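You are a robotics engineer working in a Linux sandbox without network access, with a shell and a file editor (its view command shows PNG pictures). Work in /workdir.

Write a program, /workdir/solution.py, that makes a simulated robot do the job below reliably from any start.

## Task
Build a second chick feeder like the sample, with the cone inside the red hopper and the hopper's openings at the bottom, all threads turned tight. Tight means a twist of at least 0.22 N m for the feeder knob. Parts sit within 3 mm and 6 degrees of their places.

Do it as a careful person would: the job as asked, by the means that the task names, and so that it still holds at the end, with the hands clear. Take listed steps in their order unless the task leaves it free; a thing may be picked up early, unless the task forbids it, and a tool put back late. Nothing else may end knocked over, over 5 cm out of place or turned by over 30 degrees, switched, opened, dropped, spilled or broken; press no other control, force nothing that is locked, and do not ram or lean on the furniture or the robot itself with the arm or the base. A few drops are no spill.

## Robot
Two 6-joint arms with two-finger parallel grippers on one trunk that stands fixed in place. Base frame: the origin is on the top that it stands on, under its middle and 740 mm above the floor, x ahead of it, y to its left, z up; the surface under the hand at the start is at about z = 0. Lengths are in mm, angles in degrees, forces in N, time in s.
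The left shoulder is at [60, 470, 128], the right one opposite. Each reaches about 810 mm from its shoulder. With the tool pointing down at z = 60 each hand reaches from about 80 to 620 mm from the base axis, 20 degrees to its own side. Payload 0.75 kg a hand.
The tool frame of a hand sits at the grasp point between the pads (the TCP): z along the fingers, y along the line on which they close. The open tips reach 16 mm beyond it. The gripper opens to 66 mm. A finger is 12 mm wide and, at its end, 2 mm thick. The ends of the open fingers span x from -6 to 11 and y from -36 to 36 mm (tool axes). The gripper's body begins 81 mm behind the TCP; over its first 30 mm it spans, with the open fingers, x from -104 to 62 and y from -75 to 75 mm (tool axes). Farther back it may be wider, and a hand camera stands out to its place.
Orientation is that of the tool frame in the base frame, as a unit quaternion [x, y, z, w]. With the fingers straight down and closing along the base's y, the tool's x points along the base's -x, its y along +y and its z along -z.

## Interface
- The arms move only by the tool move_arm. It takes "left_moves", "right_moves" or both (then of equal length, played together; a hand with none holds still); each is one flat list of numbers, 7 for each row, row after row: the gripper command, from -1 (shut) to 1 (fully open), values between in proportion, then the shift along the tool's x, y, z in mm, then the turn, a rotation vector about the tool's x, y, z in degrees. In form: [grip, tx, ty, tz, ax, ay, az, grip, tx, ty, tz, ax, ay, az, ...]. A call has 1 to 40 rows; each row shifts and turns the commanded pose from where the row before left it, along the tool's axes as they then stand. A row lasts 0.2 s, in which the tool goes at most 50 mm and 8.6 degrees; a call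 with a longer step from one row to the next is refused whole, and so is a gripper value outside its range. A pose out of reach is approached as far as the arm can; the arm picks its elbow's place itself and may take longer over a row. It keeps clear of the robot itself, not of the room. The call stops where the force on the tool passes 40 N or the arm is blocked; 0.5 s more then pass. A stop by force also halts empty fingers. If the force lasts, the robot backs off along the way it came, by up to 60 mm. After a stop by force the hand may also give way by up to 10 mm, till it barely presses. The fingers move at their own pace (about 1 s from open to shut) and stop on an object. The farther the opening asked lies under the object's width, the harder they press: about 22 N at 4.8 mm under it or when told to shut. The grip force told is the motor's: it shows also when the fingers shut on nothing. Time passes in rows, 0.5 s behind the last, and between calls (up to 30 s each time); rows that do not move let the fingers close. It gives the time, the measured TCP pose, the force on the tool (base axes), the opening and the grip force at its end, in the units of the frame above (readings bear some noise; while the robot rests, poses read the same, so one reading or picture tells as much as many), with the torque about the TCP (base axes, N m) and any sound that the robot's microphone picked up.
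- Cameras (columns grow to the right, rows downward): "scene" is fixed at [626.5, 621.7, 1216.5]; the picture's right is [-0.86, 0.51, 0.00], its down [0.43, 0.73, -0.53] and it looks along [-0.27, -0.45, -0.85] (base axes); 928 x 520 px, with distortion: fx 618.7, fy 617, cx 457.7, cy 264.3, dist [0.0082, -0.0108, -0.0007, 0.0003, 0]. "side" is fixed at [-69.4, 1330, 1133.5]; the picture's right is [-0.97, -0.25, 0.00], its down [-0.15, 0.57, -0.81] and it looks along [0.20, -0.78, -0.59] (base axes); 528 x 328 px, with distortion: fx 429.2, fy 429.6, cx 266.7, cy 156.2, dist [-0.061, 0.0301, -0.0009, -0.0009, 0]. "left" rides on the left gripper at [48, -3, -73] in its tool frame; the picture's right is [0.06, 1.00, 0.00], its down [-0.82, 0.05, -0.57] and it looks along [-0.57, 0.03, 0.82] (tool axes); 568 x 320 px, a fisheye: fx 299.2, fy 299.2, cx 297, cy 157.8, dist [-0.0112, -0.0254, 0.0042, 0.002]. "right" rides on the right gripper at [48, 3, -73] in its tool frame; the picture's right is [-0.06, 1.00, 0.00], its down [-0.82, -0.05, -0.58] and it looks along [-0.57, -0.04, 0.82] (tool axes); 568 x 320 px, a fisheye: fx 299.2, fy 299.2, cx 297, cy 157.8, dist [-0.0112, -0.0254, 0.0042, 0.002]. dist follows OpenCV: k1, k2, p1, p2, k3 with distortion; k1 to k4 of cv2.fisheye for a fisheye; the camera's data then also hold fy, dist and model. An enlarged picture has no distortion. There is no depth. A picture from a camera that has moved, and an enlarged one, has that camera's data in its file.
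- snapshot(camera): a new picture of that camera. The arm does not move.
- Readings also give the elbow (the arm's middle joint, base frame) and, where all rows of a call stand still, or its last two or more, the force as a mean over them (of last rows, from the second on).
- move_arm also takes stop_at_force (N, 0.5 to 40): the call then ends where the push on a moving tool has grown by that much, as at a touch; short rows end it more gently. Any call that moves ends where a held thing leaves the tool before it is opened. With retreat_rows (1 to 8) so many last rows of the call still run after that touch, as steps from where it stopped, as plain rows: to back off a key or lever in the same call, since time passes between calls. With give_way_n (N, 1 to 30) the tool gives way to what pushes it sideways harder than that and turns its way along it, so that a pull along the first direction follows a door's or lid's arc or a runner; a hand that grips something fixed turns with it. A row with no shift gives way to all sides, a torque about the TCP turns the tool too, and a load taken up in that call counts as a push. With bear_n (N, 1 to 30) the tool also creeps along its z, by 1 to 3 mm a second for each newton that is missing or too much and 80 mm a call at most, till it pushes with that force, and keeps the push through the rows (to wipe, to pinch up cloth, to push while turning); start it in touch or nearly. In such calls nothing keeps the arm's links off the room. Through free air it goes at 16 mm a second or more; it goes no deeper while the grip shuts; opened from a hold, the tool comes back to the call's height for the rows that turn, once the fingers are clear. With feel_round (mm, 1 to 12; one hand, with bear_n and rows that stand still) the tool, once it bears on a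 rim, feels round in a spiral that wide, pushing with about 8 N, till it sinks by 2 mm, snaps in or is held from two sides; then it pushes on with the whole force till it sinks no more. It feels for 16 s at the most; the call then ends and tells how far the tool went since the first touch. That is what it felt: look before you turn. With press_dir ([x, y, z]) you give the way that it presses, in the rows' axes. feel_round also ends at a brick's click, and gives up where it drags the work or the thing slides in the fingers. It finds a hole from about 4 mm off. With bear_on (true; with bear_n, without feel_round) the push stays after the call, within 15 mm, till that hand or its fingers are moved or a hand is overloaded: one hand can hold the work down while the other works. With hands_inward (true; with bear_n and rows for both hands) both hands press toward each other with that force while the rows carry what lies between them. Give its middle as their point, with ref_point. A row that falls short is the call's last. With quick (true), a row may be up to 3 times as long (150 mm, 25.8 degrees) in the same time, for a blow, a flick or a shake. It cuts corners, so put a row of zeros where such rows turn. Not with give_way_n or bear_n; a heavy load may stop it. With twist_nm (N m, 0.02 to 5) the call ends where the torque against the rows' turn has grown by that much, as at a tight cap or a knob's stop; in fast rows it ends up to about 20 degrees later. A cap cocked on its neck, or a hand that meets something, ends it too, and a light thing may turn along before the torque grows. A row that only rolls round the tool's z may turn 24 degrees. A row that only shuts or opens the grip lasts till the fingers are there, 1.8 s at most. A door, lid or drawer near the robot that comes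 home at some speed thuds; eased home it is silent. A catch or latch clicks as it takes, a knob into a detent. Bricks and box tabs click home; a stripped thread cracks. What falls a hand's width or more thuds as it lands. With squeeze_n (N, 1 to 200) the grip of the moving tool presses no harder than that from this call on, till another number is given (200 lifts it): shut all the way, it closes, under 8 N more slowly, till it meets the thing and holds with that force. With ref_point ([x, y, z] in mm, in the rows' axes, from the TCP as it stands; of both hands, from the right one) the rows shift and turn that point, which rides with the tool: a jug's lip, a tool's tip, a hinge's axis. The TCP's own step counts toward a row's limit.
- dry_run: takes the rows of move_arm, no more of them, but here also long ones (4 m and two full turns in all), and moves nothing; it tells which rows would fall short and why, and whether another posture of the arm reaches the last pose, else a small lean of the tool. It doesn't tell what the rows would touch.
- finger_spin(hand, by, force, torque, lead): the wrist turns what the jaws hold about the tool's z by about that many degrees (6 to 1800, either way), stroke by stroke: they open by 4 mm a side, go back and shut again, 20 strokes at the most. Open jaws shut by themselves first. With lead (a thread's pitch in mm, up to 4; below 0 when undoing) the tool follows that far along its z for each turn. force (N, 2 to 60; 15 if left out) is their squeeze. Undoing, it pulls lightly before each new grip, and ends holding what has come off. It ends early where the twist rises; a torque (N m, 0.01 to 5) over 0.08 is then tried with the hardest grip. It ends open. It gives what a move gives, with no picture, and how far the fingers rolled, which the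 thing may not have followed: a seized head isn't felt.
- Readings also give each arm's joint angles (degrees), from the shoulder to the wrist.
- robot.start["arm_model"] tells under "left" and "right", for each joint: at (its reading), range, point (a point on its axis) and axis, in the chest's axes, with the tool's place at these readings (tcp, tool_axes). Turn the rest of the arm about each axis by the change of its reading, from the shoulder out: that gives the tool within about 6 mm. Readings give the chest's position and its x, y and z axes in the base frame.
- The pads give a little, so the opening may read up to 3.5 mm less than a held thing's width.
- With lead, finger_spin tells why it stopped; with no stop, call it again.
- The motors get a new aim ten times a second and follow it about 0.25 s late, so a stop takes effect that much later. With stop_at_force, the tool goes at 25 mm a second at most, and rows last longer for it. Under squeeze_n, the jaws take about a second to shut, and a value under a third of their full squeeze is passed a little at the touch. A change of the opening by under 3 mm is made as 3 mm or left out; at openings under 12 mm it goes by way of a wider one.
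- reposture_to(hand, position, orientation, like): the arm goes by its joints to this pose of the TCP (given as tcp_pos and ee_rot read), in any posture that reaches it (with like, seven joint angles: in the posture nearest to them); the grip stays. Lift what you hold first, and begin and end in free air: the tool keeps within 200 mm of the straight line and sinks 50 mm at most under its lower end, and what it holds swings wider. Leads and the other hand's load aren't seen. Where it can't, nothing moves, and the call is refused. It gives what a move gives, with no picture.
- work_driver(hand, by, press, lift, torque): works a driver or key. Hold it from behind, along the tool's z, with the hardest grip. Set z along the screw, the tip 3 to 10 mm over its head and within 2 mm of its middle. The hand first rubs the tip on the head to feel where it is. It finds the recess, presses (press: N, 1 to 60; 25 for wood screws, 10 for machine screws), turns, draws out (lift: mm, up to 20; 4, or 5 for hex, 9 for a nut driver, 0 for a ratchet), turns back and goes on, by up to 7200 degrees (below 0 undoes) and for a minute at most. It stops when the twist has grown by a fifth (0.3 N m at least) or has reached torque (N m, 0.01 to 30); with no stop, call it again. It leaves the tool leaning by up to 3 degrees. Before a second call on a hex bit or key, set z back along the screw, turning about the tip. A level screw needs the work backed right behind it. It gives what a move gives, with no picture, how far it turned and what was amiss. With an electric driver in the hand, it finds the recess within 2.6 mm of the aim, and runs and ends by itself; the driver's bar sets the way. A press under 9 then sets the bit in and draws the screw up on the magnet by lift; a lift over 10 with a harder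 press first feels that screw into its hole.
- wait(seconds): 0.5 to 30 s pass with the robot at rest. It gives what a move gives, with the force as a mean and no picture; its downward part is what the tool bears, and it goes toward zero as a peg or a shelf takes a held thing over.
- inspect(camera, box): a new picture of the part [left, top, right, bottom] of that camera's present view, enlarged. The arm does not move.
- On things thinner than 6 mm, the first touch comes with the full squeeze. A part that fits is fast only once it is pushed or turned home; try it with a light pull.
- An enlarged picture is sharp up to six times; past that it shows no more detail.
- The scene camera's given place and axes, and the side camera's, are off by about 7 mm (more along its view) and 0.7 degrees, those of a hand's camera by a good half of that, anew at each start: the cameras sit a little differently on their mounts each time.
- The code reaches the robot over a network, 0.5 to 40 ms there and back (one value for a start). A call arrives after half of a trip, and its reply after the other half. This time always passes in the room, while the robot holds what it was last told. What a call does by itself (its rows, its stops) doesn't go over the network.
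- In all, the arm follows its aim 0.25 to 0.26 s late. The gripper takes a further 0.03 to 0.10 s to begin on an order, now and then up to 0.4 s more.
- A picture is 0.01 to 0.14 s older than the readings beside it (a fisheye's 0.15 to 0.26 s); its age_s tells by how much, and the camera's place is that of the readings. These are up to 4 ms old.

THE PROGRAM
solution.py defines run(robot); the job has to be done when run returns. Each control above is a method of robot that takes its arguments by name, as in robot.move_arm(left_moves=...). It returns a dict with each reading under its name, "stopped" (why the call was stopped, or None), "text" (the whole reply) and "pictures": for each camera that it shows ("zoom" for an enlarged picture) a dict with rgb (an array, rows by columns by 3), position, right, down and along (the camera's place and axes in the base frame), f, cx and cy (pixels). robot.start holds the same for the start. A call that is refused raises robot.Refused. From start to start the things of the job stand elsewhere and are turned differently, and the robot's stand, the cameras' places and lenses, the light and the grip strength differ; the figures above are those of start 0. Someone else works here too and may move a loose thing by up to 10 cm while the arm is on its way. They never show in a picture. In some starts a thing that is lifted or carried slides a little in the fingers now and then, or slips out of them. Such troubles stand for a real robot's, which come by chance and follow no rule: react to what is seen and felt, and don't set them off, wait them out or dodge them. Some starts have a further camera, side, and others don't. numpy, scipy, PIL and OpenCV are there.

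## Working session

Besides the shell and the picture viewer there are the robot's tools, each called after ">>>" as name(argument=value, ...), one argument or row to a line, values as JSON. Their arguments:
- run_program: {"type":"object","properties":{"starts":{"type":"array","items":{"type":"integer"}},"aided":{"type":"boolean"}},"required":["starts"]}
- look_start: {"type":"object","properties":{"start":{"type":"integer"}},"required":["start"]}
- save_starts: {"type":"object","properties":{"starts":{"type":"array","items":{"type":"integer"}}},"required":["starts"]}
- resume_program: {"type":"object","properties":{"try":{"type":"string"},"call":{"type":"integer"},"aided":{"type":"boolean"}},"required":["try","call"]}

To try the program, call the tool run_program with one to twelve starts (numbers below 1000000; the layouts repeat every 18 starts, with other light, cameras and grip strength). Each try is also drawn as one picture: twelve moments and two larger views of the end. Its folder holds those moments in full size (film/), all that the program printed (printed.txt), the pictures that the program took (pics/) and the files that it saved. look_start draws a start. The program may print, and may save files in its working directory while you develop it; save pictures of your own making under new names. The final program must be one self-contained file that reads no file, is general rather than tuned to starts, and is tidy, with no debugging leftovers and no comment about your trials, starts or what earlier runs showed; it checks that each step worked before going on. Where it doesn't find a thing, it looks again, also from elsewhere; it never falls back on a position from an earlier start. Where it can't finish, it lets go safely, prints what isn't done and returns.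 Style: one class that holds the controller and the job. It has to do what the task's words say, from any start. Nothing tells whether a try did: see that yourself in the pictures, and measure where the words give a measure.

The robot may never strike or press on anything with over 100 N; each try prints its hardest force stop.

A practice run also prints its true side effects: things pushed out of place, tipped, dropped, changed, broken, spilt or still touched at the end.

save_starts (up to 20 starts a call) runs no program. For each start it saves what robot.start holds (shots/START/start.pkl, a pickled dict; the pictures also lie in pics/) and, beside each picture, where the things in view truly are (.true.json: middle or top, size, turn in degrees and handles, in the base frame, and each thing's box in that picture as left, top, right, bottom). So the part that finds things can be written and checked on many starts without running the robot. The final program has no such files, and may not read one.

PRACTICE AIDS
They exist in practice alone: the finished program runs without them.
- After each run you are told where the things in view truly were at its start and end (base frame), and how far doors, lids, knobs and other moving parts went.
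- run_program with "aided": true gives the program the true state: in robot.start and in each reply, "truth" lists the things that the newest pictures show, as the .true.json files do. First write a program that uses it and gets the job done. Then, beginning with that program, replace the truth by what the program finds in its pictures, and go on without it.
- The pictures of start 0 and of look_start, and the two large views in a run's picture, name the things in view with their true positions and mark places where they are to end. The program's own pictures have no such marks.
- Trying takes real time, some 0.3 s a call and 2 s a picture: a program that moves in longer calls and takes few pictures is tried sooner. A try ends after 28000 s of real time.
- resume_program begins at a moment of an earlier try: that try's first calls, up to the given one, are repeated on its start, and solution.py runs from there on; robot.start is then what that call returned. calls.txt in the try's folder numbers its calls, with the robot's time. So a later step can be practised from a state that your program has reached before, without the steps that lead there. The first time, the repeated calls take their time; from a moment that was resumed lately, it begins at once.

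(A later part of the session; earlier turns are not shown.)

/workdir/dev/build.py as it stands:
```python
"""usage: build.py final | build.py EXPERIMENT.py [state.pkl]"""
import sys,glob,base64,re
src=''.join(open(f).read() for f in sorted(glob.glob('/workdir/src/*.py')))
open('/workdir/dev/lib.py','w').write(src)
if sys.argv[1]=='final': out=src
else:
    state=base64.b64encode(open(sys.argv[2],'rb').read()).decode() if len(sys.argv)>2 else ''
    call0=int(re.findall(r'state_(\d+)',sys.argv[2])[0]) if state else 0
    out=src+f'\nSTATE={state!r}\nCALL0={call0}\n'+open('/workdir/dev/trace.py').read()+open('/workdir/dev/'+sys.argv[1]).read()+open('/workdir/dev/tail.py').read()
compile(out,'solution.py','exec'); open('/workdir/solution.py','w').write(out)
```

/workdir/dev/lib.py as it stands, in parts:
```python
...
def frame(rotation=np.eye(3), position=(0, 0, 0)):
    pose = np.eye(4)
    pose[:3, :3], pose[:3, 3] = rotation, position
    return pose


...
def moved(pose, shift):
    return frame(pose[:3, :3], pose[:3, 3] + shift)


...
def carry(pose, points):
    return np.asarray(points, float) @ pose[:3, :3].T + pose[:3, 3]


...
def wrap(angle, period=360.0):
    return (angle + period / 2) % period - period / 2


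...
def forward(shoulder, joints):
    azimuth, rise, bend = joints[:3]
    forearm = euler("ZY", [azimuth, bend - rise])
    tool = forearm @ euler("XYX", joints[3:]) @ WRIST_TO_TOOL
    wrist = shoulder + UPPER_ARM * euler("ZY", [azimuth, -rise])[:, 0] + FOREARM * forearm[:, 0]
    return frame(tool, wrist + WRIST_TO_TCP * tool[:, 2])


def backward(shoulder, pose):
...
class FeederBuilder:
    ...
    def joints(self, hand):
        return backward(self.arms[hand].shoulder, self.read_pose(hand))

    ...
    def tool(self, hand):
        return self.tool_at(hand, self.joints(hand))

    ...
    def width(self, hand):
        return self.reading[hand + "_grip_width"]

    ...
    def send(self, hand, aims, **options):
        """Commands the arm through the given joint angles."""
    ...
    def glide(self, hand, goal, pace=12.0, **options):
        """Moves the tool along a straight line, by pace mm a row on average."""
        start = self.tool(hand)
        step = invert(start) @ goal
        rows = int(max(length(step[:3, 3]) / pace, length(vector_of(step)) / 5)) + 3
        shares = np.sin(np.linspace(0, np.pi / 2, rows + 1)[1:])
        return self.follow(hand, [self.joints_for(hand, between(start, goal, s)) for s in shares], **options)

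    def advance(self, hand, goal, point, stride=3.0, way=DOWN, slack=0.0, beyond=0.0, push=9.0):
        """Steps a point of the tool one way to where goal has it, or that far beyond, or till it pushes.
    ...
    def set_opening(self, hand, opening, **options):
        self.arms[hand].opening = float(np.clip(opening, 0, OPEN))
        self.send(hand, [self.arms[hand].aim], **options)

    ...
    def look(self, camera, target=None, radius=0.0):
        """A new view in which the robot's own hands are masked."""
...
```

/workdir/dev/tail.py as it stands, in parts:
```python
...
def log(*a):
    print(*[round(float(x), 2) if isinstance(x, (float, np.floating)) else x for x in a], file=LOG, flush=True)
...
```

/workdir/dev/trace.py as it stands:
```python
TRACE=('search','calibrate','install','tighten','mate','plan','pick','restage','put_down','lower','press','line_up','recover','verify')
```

>>> resume_program(
  try="022_start32",
  call=610,
  aided=true,
)

```text
start 32: the program ran to its end; ended at 1064 s after 64 calls; force stops 0; side effects: newfeeder knob is still touched; picture: runs/024_start32/film.png
truly, at the start (base frame, mm): feeder dish middle [217.0, 8.0, 83.0], turned -17.0 degrees; guard bar middle [313.0, 425.0, 51.0], turned -90.0 degrees; guard bar middle [313.0, 375.0, 51.0], turned -90.0 degrees; guard bar middle [313.0, 325.0, 51.0], turned -90.0 degrees; guard bar middle [313.0, 275.0, 51.0], turned -90.0 degrees; guard bar middle [257.0, 400.0, 51.0], turned -90.0 degrees; guard bar middle [257.0, 350.0, 51.0], turned -90.0 degrees; guard bar middle [257.0, 300.0, 51.0], turned -90.0 degrees; spreader cone middle [427.0, 229.0, 24.0], turned -145.0 degrees; guard ring middle [466.0, -274.0, 6.0], turned 72.0 degrees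; hopper tube middle [436.0, 404.0, 63.0], turned 108.0 degrees; hopper lid middle [227.0, -180.0, 12.0], turned 116.0 degrees; feeder knob middle [456.0, -46.0, 16.0], turned -166.0 degrees; sample sign middle [610.0, 10.0, 30.0], turned -94.0 degrees; sample feeder middle [620.0, 240.0, 91.0], turned -80.0 degrees
truly, at the end (base frame, mm): feeder dish middle [221.0, 12.0, 83.0], turned -68.0 degrees; guard bar middle [248.0, -52.0, 59.0], turned -135.0 degrees; guard bar middle [288.0, -7.0, 59.0], turned 165.0 degrees; guard bar middle [226.0, 81.0, 59.0], turned -157.0 degrees; guard bar middle [278.0, 52.0, 59.0], turned -174.0 degrees; guard bar middle [188.0, -48.0, 59.0], turned 173.0 degrees; guard bar middle [154.0, 1.0, 59.0], turned -177.0 degrees; guard bar middle [171.0, 58.0, 59.0], turned 122.0 degrees; spreader cone middle [222.0, 11.0, 34.0], turned 83.0 degrees; guard ring middle [222.0, 13.0, 96.0], turned 87.0 degrees; hopper tube middle [222.0, 12.0, 72.0], turned -1.0 degrees; hopper lid middle [222.0, 12.0, 139.0], turned 77.0 degrees; feeder knob middle [221.0, 12.0, 166.0], turned 34.0 degrees; sample sign middle [610.0, 10.0, 30.0], turned -94.0 degrees
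```

```bash
cd /workdir && dev/L $(ls runs | tail -1) . 60
```

```text
eased tool [213.2 6.1 181.3] lean 0.37 j6 -0.35 F [-0.4, 2.2, 1.6] M 0.03 w 30.8 22.8 None
turned tool [213.4 7.3 181.] lean 0.09 j6 149.22 F [-1.2, 2.2, 4.8] M 0.04 w 30.8 22.8 None
 ('dish', [220.0, 5.0, 83.0], -18.0) (' lid', [220.0, 6.0, 140.0], 126.0) ('knob', [220.0, 5.0, 173.0], -61.0)
back tool [212.8 6.5 179.4] lean 0.18 j6 -149.97 F [-0.5, 0.2, 0.8] M 0.02 w 51.7 0.1 None
shut tool [214.4 7.1 179.4] lean 0.12 j6 -150.16 F [0.6, 0.6, 2.0] M -0.01 w 33.1 23.7 None
turned tool [214. 6.7 178.2] lean 0.2 j6 149.17 F [-1.3, 3.1, -1.0] M 0.03 w 33.1 22.4 None
 ('dish', [220.0, 5.0, 83.0], -18.0) (' lid', [220.0, 6.0, 140.0], 126.0) ('knob', [220.0, 5.0, 172.0], -1.0)
back tool [214.2 6.7 178.6] lean 0.07 j6 -149.85 F [0.7, -1.5, 1.5] M -0.02 w 52.1 0.1 None
shut tool [214.1 5.8 178.5] lean 0.36 j6 -150.1 F [-0.7, -0.5, -0.6] M -0.01 w 31.5 22.5 None
turned tool [212.7 5.4 177.5] lean 0.44 j6 149.11 F [-0.7, -0.2, 0.5] M 0.06 w 30.8 22.9 None
 ('dish', [217.0, 5.0, 83.0], -21.0) (' lid', [218.0, 6.0, 140.0], 124.0) ('knob', [217.0, 5.0, 171.0], 69.0)
back tool [212.8 6.5 177.5] lean 0.17 j6 -150.14 F [-0.5, 3.6, -0.9] M -0.04 w 51.7 0.0 None
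shut tool [212.5 6.4 177.5] lean 0.11 j6 -150.49 F [0.0, -1.2, -0.1] M 0.0 w 32.7 22.5 None
turned tool [214. 6.7 176.5] lean 0.21 j6 149.28 F [-0.1, 1.3, 0.6] M 0.03 w 32.3 23.5 None
 ('dish', [220.0, 5.0, 83.0], -24.0) (' lid', [220.0, 6.0, 140.0], 121.0) ('knob', [220.0, 5.0, 170.0], 128.0)
back tool [213.5 6.6 175.8] lean 0.11 j6 -150.01 F [0.4, 1.6, -0.6] M 0.0 w 52.4 0.1 None
shut tool [214.5 6.6 175.8] lean 0.11 j6 -150.22 F [0.6, 1.8, -0.3] M -0.04 w 32.7 22.8 None
turned tool [213.8 6.8 175.1] lean 0.03 j6 149.05 F [0.3, 2.5, -0.8] M 0.04 w 32.7 22.5 None
 ('dish', [220.0, 6.0, 83.0], -24.0) (' lid', [220.0, 6.0, 140.0], 121.0) ('knob', [220.0, 6.0, 169.0], -170.0)
back tool [213.2 6. 175.7] lean 0.11 j6 -150.27 F [-1.5, 1.4, -0.4] M 0.01 w 51.7 0.0 None
shut tool [213.7 5.9 175.7] lean 0.31 j6 -150.13 F [-0.5, -0.1, 0.1] M 0.0 w 30.8 23.0 None
turned tool [214.8 6.2 174.6] lean 0.12 j6 148.99 F [1.4, -0.1, -0.3] M 0.05 w 30.8 23.0 None
 ('dish', [220.0, 6.0, 83.0], -24.0) (' lid', [220.0, 7.0, 140.0], 120.0) ('knob', [220.0, 6.0, 168.0], -109.0)
back tool [214.1 6. 173.1] lean 0.12 j6 -150.38 F [1.1, -3.5, 1.4] M 0.01 w 51.7 0.0 None
shut tool [213.9 5.9 173.1] lean 0.11 j6 -150.37 F [-1.3, 1.4, -0.1] M 0.03 w 32.3 22.6 None
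turned tool [215.5 6.3 172.2] lean 0.12 j6 148.96 F [0.5, 1.1, -1.3] M 0.05 w 31.5 22.7 None
 ('dish', [219.0, 7.0, 83.0], -27.0) (' lid', [219.0, 7.0, 140.0], 117.0) ('knob', [219.0, 7.0, 167.0], -52.0)
back tool [214. 5.8 171.7] lean 0.07 j6 -149.93 F [1.0, -2.1, 0.6] M -0.04 w 51.7 0.1 None
shut tool [213.4 5.1 171.8] lean 0.31 j6 -150.11 F [-0.2, -1.9, -0.2] M -0.06 w 32.7 22.9 None
 STOPPED move_arm stopped in row 31 (left hand): the torque grew by the amount asked; the commanded pose is now the measured one
turned tool [216.9 7.5 171.] lean 0.08 j6 97.7 F [-0.2, 2.2, 0.1] M -0.16 w 30.8 22.8 stopped in row 31 (left hand): the torque grew by the amount asked; the commanded po
 ('dish', [218.0, 6.0, 83.0], -36.0) (' lid', [218.0, 7.0, 139.0], 108.0) ('knob', [218.0, 6.0, 166.0], 77.0)
call 655
shut tool [216.5 7.3 171.2] lean 0.07 j6 -61.67 F [1.0, -1.7, 5.3] M 0.02 w 33.1 23.2 None
step tool [216.7 7.8 171.2] lean 0.12 j6 -57.1 F [-0.8, 0.9, 0.9] M 0.19 w 33.1 23.0 None
step tool [216.5 8. 171.1] lean 0.22 j6 -50.75 F [-1.2, 2.5, -0.4] M 0.17 w 33.1 23.0 None
step tool [216.7 8. 171.2] lean 0.1 j6 -45.21 F [-0.6, 0.3, 0.6] M 0.18 w 33.1 22.9 None
 ('dish', [219.0, 9.0, 83.0], -47.0) (' lid', [219.0, 9.0, 139.0], 98.0) ('knob', [219.0, 9.0, 166.0], 61.0)
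step tool [217. 8. 171.1] lean 0.19 j6 -38.68 F [-1.6, 3.9, 0.3] M 0.09 w 33.1 22.8 None
step tool [217. 8.2 171.1] lean 0.2 j6 -32.99 F [-0.9, 2.3, -0.4] M 0.14 w 33.1 23.3 None
step tool [216.6 8.4 171.] lean 0.31 j6 -26.49 F [-1.9, 3.5, -0.7] M 0.07 w 32.7 23.0 None
 ('dish', [219.0, 11.0, 83.0], -57.0) (' lid', [219.0, 11.0, 139.0], 88.0) ('knob', [219.0, 11.0, 166.0], 51.0)
step tool [216.2 8.2 171.] lean 0.34 j6 -20.52 F [-1.0, 0.1, 0.4] M 0.1 w 32.3 23.1 None
step tool [215.8 7.7 171.] lean 0.36 j6 -13.44 F [0.1, 0.1, 0.9] M -0.04 w 31.2 22.8 None
step tool [216. 7.4 171.2] lean 0.1 j6 -9.73 F [-0.4, -3.4, 4.3] M 0.28 w 30.8 22.7 None
 ('dish', [219.0, 11.0, 83.0], -57.0) (' lid', [219.0, 11.0, 139.0], 88.0) ('knob', [219.0, 11.0, 166.0], 51.0)
step tool [215.8 7.1 171.1] lean 0.14 j6 -4.27 F [-0.1, -2.7, 6.5] M 0.37 w 30.8 23.5 None
step tool [216.7 7.9 171.] lean 0.33 j6 3.06 F [-1.0, 3.3, -1.0] M 0.12 w 30.8 22.8 None
step tool [217. 7.5 171.] lean 0.17 j6 7.76 F [0.6, -3.1, 2.9] M 0.36 w 30.8 22.9 None
 ('dish', [221.0, 12.0, 83.0], -68.0) (' lid', [222.0, 12.0, 139.0], 77.0) ('knob', [221.0, 12.0, 166.0], 34.0)
left offsets [0.88 0.03 0.03 -1.1 2.66 -0.16] mount [-2.05 -2.96 -0.64]
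right offsets [0.06 -0.14 -0.03 0.17 0.91 -1.39] mount [-5.55 -0.2 2.98]
dish [213.5 7.9 0.7] yaw 137.8 lean 0.7
rack [278.5 349.6 0.1] yaw 0.6 lean 0.4
sample [613.6 244.1 -2.2] yaw 177.5 lean 0.1
calls 64 cpu 1.18 wall 375.0
```

```bash
cd /workdir && cat > dev/x6.py <<'E'
TRACE=()
def tr(b):
    b.robot.snapshot(camera='scene')
    log('     ',*[(t['name'][-4:],t['centre'],t['yaw']) for t in b.robot.truth if any(k in t.get('name','') for k in ('knob','dish','lid'))])
def st(b,h,tag): log(tag,'tool',b.tool(h)[:3,3].round(1),'j6',b.joints(h)[5],'F',b.reading[h+'_ft_force'],'M',b.reading[h+'_moment'],'w',b.width(h),b.reading[h+'_finger_force'],b.reading['stopped'])
def roll(b,h,to,**o):
    a=b.arms[h].aim.copy(); n=int(abs(to-a[5])/60)+1
    return b.send(h,[np.r_[a[:5],s] for s in np.linspace(a[5],to,n+1)[1:]],**o)
def down(b,h,d):
    arm=b.arms[h]; b.send(h,[backward(arm.shoulder,moved(forward(arm.shoulder,arm.aim),(0,0,-d)))])
def experiment(b):
    h='left'; arm=b.arms[h]
    arm.aim=b.joints(h)
    b.set_opening(h,52); roll(b,h,-60); down(b,h,-8); down(b,h,3); st(b,h,'open'); b.set_opening(h,0); st(b,h,'shut')
    for k in range(24):
        for i in range(4):
            if b.reading[h+'_ft_force'][2]<8 and b.tool(h)[2,3]>166: down(b,h,1.5); st(b,h,'  down')
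        roll(b,h,arm.aim[5]+3); st(b,h,'step')
        if k%4==3: tr(b)
        if b.reading[h+'_moment'][2]>0.5: break
    tr(b)
    v=b.look(h,carry(b.tool(h),(0,0,10)),30); cv2.imwrite('knob.jpg',v.image[...,::-1]*255)
E
python3 dev/build.py x6.py runs/024_start32/state_655.pkl
```

```text
(no output)
```

>>> resume_program(
  try="024_start32",
  call=655,
  aided=true,
)

```text
start 32: the program ran to its end; ended at 1091 s after 52 calls; force stops 0; side effects: newfeeder lid is still touched; newfeeder knob is still touched; picture: runs/025_start32/film.png
truly, at the start (base frame, mm): feeder dish middle [217.0, 8.0, 83.0], turned -17.0 degrees; guard bar middle [313.0, 425.0, 51.0], turned -90.0 degrees; guard bar middle [313.0, 375.0, 51.0], turned -90.0 degrees; guard bar middle [313.0, 325.0, 51.0], turned -90.0 degrees; guard bar middle [313.0, 275.0, 51.0], turned -90.0 degrees; guard bar middle [257.0, 400.0, 51.0], turned -90.0 degrees; guard bar middle [257.0, 350.0, 51.0], turned -90.0 degrees; guard bar middle [257.0, 300.0, 51.0], turned -90.0 degrees; spreader cone middle [427.0, 229.0, 24.0], turned -145.0 degrees; guard ring middle [466.0, -274.0, 6.0], turned 72.0 degrees; hopper tube middle [436.0, 404.0, 63.0], turned 108.0 degrees; hopper lid middle [227.0, -180.0, 12.0], turned 116.0 degrees; feeder knob middle [456.0, -46.0, 16.0], turned -166.0 degrees; sample sign middle [610.0, 10.0, 30.0], turned -94.0 degrees; sample feeder middle [620.0, 240.0, 91.0], turned -80.0 degrees
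truly, at the end (base frame, mm): feeder dish middle [217.0, 9.0, 83.0], turned -38.0 degrees; guard bar middle [272.0, -33.0, 59.0], turned -105.0 degrees; guard bar middle [285.0, 25.0, 59.0], turned -165.0 degrees; guard bar middle [187.0, 71.0, 59.0], turned -127.0 degrees; guard bar middle [247.0, 72.0, 59.0], turned -144.0 degrees; guard bar middle [219.0, -60.0, 59.0], turned -157.0 degrees; guard bar middle [164.0, -35.0, 59.0], turned -146.0 degrees; guard bar middle [150.0, 23.0, 59.0], turned 152.0 degrees; spreader cone middle [218.0, 9.0, 34.0], turned 114.0 degrees; guard ring middle [218.0, 10.0, 96.0], turned 117.0 degrees; hopper tube middle [218.0, 9.0, 72.0], turned 29.0 degrees; hopper lid middle [218.0, 9.0, 139.0], turned 107.0 degrees; feeder knob middle [217.0, 9.0, 166.0], turned 40.0 degrees; sample sign middle [610.0, 10.0, 30.0], turned -94.0 degrees
[ WARN:0@451.864] global loadsave.cpp:1063 imwrite_ Unsupported depth image for selected encoder is fallbacked to CV_8U.
```

```bash
cd /workdir && dev/L $(ls runs | tail -1) . 60
```

```text
open tool [216.6 8. 175.1] j6 -61.18 F [0.4, -2.4, 1.4] M [0.12, 0.04, -0.02] w 51.7 0.1 None
shut tool [216.2 7.6 175.1] j6 -61.49 F [0.6, -1.5, 0.6] M [-0.02, 0.01, -0.03] w 33.1 22.6 None
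 down tool [216.3 7.6 175.] j6 -61.48 F [1.9, -2.2, 4.4] M [0.19, 0.04, -0.01] w 33.1 22.9 None
 down tool [216.3 7.6 175.] j6 -61.48 F [1.1, -0.6, 7.2] M [0.23, 0.05, -0.01] w 33.1 23.2 None
 down tool [216.3 7.6 175.] j6 -61.44 F [-0.7, -0.8, 8.0] M [0.26, 0.05, 0.0] w 33.1 22.9 None
step tool [216.2 7.5 174.9] j6 -59.97 F [0.3, -1.5, 4.1] M [0.14, 0.04, 0.22] w 33.1 22.4 None
 down tool [216.3 7.5 174.9] j6 -59.96 F [0.3, -1.3, 2.6] M [0.22, 0.0, 0.19] w 33.1 23.2 None
 down tool [216.3 7.4 174.9] j6 -59.73 F [-0.4, 0.1, 9.0] M [0.15, 0.12, 0.18] w 33.1 23.4 None
step tool [216.3 7.2 174.8] j6 -57.36 F [-0.5, 0.1, 9.6] M [0.12, 0.13, 0.22] w 33.1 23.2 None
step tool [216.3 7.2 174.7] j6 -54.38 F [1.1, -2.6, 2.9] M [0.12, 0.0, 0.27] w 33.1 23.0 None
 down tool [216.3 7.2 174.7] j6 -54.15 F [-1.0, -0.6, 2.8] M [0.18, 0.03, 0.28] w 33.1 23.0 None
 down tool [216.4 7.1 174.6] j6 -53.96 F [0.2, -0.6, 9.4] M [0.17, 0.08, 0.22] w 33.1 22.8 None
step tool [216.6 6.7 174.1] j6 -50.81 F [0.2, -1.5, 8.8] M [0.15, 0.05, 0.18] w 33.1 22.7 None
 ('dish', [218.0, 7.0, 83.0], -37.0) (' lid', [218.0, 8.0, 139.0], 108.0) ('knob', [218.0, 7.0, 166.0], 71.0)
step tool [216.8 6.5 173.3] j6 -47.61 F [0.1, -2.8, 8.3] M [0.12, 0.07, 0.1] w 32.7 23.3 None
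step tool [216.5 6.3 172.5] j6 -43.86 F [-0.9, -0.4, 2.1] M [-0.06, -0.09, 0.07] w 32.7 23.2 None
 down tool [216.5 6.4 172.4] j6 -43.73 F [0.3, 1.4, 4.3] M [-0.1, 0.02, 0.03] w 32.7 23.4 None
 down tool [216.4 6.4 172.4] j6 -43.6 F [-0.9, 0.4, 6.2] M [0.12, 0.01, 0.02] w 32.7 22.7 None
 down tool [216.5 6.3 172.2] j6 -43.19 F [-0.6, -2.1, 12.3] M [0.17, 0.08, -0.03] w 32.7 22.9 None
step tool [216.5 6.2 171.8] j6 -41.18 F [0.4, -1.2, 6.5] M [0.1, 0.11, 0.04] w 32.3 23.3 None
 down tool [216.5 6.1 171.4] j6 -40.22 F [0.2, -2.0, 13.5] M [0.17, 0.08, -0.05] w 32.3 22.8 None
step tool [216.4 5.4 170.5] j6 -37.16 F [-0.3, -1.1, 12.3] M [0.16, 0.07, -0.11] w 31.5 22.1 None
 ('dish', [218.0, 8.0, 83.0], -37.0) (' lid', [218.0, 8.0, 139.0], 108.0) ('knob', [218.0, 8.0, 166.0], 71.0)
step tool [216.3 5.1 170.3] j6 -34.41 F [0.9, -1.6, 4.9] M [0.05, 0.06, -0.02] w 31.2 22.5 None
 down tool [216.3 5. 170.2] j6 -34.11 F [0.8, -2.4, 12.7] M [0.16, 0.1, -0.1] w 30.8 22.5 None
step tool [216.2 5.1 170.] j6 -32.34 F [0.5, -2.4, 7.2] M [0.11, 0.0, 0.09] w 30.8 23.0 None
 down tool [216.2 5.2 170.] j6 -31.97 F [0.9, -3.0, 13.6] M [0.17, 0.03, 0.05] w 30.8 23.7 None
step tool [216.2 5.2 169.7] j6 -30.71 F [0.8, -2.0, 7.8] M [0.02, 0.07, 0.25] w 30.8 23.1 None
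 down tool [216.2 5.2 169.6] j6 -30.35 F [0.4, -2.6, 14.5] M [0.09, 0.18, 0.22] w 30.8 22.9 None
step tool [216.2 5. 169.5] j6 -27.73 F [0.0, -2.7, 12.7] M [0.1, 0.17, 0.32] w 30.8 22.8 None
 ('dish', [218.0, 8.0, 83.0], -37.0) (' lid', [218.0, 8.0, 139.0], 108.0) ('knob', [218.0, 8.0, 166.0], 70.0)
step tool [216. 4.7 169.2] j6 -24.92 F [-0.6, -2.3, 12.1] M [0.14, 0.1, 0.36] w 30.8 22.7 None
step tool [215.9 4.5 169.] j6 -22.38 F [0.2, -2.6, 13.9] M [0.1, 0.12, 0.39] w 30.8 23.3 None
step tool [215.8 4.3 168.9] j6 -19.73 F [1.6, -4.1, 14.4] M [0.14, 0.12, 0.46] w 30.8 22.8 None
step tool [215.4 4.4 168.1] j6 -16.6 F [0.1, -5.1, 11.0] M [0.11, 0.12, 0.42] w 31.5 23.0 None
 ('dish', [218.0, 8.0, 83.0], -37.0) (' lid', [218.0, 8.0, 139.0], 108.0) ('knob', [218.0, 8.0, 166.0], 63.0)
step tool [215.2 4.4 167.9] j6 -13.36 F [0.8, -1.8, 8.6] M [-0.06, 0.01, 0.38] w 31.5 22.8 None
step tool [214.7 4.5 167.8] j6 -9.62 F [1.1, -4.0, 8.7] M [0.15, -0.02, 0.27] w 31.5 22.9 None
step tool [214.5 4.4 167.8] j6 -6.97 F [0.0, -3.2, 7.9] M [0.11, 0.12, 0.32] w 31.5 22.5 None
 down tool [214.5 4.4 167.7] j6 -6.81 F [-0.4, -4.3, 12.4] M [0.16, 0.11, 0.31] w 31.5 23.1 None
step tool [214.3 4.3 167.7] j6 -3.95 F [-0.2, -3.3, 9.3] M [0.1, 0.15, 0.38] w 31.5 23.2 None
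 ('dish', [217.0, 9.0, 83.0], -38.0) (' lid', [218.0, 9.0, 139.0], 107.0) ('knob', [217.0, 9.0, 166.0], 52.0)
step tool [214. 4.5 167.8] j6 -1.2 F [-0.6, -2.9, 14.9] M [0.2, 0.04, 0.36] w 31.5 23.1 None
step tool [213.8 4.5 167.8] j6 1.56 F [-2.2, 0.2, 8.2] M [0.02, 0.09, 0.44] w 31.5 22.8 None
step tool [213.6 4.4 167.7] j6 4.41 F [-1.9, -1.6, 12.0] M [0.14, 0.1, 0.41] w 31.5 23.0 None
step tool [213.2 4.2 167.8] j6 7.22 F [-2.2, 0.0, 9.7] M [0.01, 0.13, 0.43] w 31.5 23.2 None
 ('dish', [217.0, 9.0, 83.0], -38.0) (' lid', [218.0, 9.0, 139.0], 107.0) ('knob', [217.0, 9.0, 166.0], 40.0)
 ('dish', [217.0, 9.0, 83.0], -38.0) (' lid', [218.0, 9.0, 139.0], 107.0) ('knob', [217.0, 9.0, 166.0], 40.0)
left offsets [0.88 0.03 0.03 -1.1 2.66 -0.16] mount [-2.05 -2.96 -0.64]
right offsets [0.06 -0.14 -0.03 0.17 0.91 -1.39] mount [-5.55 -0.2 2.98]
dish [213.5 7.9 0.7] yaw 137.8 lean 0.7
rack [278.5 349.6 0.1] yaw 0.6 lean 0.4
sample [613.6 244.1 -2.2] yaw 177.5 lean 0.1
calls 52 cpu 1.15 wall 451.11
```

```bash
cd /workdir && cat > dev/x6.py <<'E'
TRACE=()
def rel(b):
    b.robot.snapshot(camera='scene'); t={t['name'][-4:]:t for t in b.robot.truth}
    return f"rel {wrap(t['knob']['yaw']-t['dish']['yaw']):.0f} dish {t['dish']['yaw']}"
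def roll(b,h,to,**o):
    a=b.arms[h].aim.copy(); n=int(abs(to-a[5])/60)+1
    return b.send(h,[np.r_[a[:5],s] for s in np.linspace(a[5],to,n+1)[1:]],**o)
def down(b,h,d):
    arm=b.arms[h]; b.send(h,[backward(arm.shoulder,moved(forward(arm.shoulder,arm.aim),(0,0,-d)))])
def experiment(b):
    h='left'; arm=b.arms[h]
    arm.aim=b.joints(h); x,y=b.tool(h)[:2,3]
    for grip in range(5):
        b.set_opening(h,52); roll(b,h,arm.aim[5]-45 if grip else 20)
        g=frame(b.tool(h)[:3,:3],(x,y,190)); b.glide(h,g); b.advance(h,moved(g,(0,0,-12)),(0,0,0))
        b.set_opening(h,0); out=[]
        down(b,h,2.5)
        for k in range(12):
            if b.reading[h+'_ft_force'][2]<6: down(b,h,1.2)
            if b.tool(h)[2,3]<170: break
            roll(b,h,arm.aim[5]+4); out.append(f"{b.reading[h+'_moment'][2]:.2f}/{b.reading[h+'_ft_force'][2]:.0f}/{b.width(h)}")
            if k%3==2: out.append('['+rel(b)+']')
        log(grip,'z',b.tool(h)[2,3],*out,rel(b))
    b.set_opening(h,52)
    v=b.look(h,carry(b.tool(h),(0,0,10)),30); cv2.imwrite('knob.jpg',(v.image[...,::-1]*255).astype(np.uint8))
E
python3 dev/build.py x6.py runs/024_start32/state_655.pkl
```

```text
(no output)
```

>>> resume_program(
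  try="024_start32",
  call=655,
  aided=true,
)

```text
start 32: the program ran to its end; ended at 1207 s after 184 calls; force stops 0; side effects: newfeeder knob is still touched; picture: runs/026_start32/film.png
truly, at the start (base frame, mm): feeder dish middle [217.0, 8.0, 83.0], turned -17.0 degrees; guard bar middle [313.0, 425.0, 51.0], turned -90.0 degrees; guard bar middle [313.0, 375.0, 51.0], turned -90.0 degrees; guard bar middle [313.0, 325.0, 51.0], turned -90.0 degrees; guard bar middle [313.0, 275.0, 51.0], turned -90.0 degrees; guard bar middle [257.0, 400.0, 51.0], turned -90.0 degrees; guard bar middle [257.0, 350.0, 51.0], turned -90.0 degrees; guard bar middle [257.0, 300.0, 51.0], turned -90.0 degrees; spreader cone middle [427.0, 229.0, 24.0], turned -145.0 degrees; guard ring middle [466.0, -274.0, 6.0], turned 72.0 degrees; hopper tube middle [436.0, 404.0, 63.0], turned 108.0 degrees; hopper lid middle [227.0, -180.0, 12.0], turned 116.0 degrees; feeder knob middle [456.0, -46.0, 16.0], turned -166.0 degrees; sample sign middle [610.0, 10.0, 30.0], turned -94.0 degrees; sample feeder middle [620.0, 240.0, 91.0], turned -80.0 degrees
truly, at the end (base frame, mm): feeder dish middle [225.0, -34.0, 83.0], turned -95.0 degrees; guard bar middle [220.0, -103.0, 59.0], turned -162.0 degrees; guard bar middle [275.0, -81.0, 59.0], turned 138.0 degrees; guard bar middle [260.0, 25.0, 59.0], turned 176.0 degrees; guard bar middle [293.0, -24.0, 59.0], turned 159.0 degrees; guard bar middle [168.0, -72.0, 59.0], turned 146.0 degrees; guard bar middle [160.0, -13.0, 59.0], turned 157.0 degrees; guard bar middle [201.0, 30.0, 59.0], turned 95.0 degrees; spreader cone middle [225.0, -34.0, 34.0], turned 57.0 degrees; guard ring middle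 [226.0, -34.0, 96.0], turned 60.0 degrees; hopper tube middle [225.0, -34.0, 72.0], turned -28.0 degrees; hopper lid middle [226.0, -34.0, 139.0], turned 50.0 degrees; feeder knob middle [225.0, -34.0, 166.0], turned 4.0 degrees; sample sign middle [610.0, 10.0, 30.0], turned -94.0 degrees
```

```bash
cd /workdir && d=runs/$(ls runs | tail -1); head -9 $d/log.txt; cp $d/knob.jpg v/k.jpg
```

```text
0 z 176.86 0.22/2/31.9 0.26/2/31.9 0.35/7/31.9 [rel 104 dish -36.0] 0.36/6/31.9 0.24/2/32.3 0.28/0/32.3 [rel 100 dish -44.0] 0.26/2/32.3 0.42/10/32.3 0.32/3/32.3 [rel 100 dish -53.0] 0.34/5/32.7 0.30/6/32.7 0.25/9/32.7 [rel 100 dish -56.0] rel 100 dish -56.0
1 z 173.08 0.20/6/33.1 -0.02/6/32.3 0.11/-0/31.9 [rel 100 dish -56.0] 0.08/4/31.5 0.05/0/31.5 0.20/8/31.2 [rel 100 dish -56.0] 0.14/0/31.2 0.21/-0/31.2 0.19/2/31.2 [rel 100 dish -66.0] 0.23/2/31.2 0.32/4/31.2 0.35/11/31.2 [rel 100 dish -74.0] rel 100 dish -74.0
2 z 176.28 0.40/6/32.3 0.36/3/32.3 0.32/5/32.3 [rel 100 dish -79.0] 0.22/4/32.7 0.30/5/32.7 0.11/8/31.2 [rel 99 dish -83.0] 0.17/8/30.8 0.28/4/30.8 0.01/8/29.6 [rel 99 dish -84.0] 0.19/1/29.3 0.24/2/29.3 0.12/3/27.7 [rel 98 dish -85.0] rel 98 dish -85.0
   STOPPED move_arm stopped in row 2 (left hand): the held thing left the tool; the commanded pose is now the measured one
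3 z 169.86 0.19/-0/30.8 0.29/5/31.2 0.32/9/31.2 [rel 98 dish -88.0] 0.08/8/29.6 0.08/-0/27.7 0.01/-2/0.0 [rel 99 dish -90.0] -0.01/1/0.0 0.03/0/0.0 0.01/-0/0.0 [rel 99 dish -90.0] 0.00/4/0.0 0.02/3/0.0 rel 99 dish -90.0
4 z 172.07 0.04/4/0.0 0.02/8/0.0 0.03/1/0.0 [rel 98 dish -90.0] 0.02/2/0.0 0.01/3/0.0 0.03/2/0.0 [rel 98 dish -90.0] 0.00/8/0.0 0.06/1/0.0 0.01/4/0.0 [rel 98 dish -90.0] 0.03/3/0.0 0.04/5/0.0 0.03/7/0.0 [rel 98 dish -90.0] rel 98 dish -90.0
left offsets [ 0.88  0.03  0.03 -1.1   2.66 -0.16] mount [-2.05 -2.96 -0.64]
right offsets [ 0.06 -0.14 -0.03  0.17  0.91 -1.39] mount [-5.55 -0.2   2.98]
dish [213.5   7.9   0.7] yaw 137.8 lean 0.7
```

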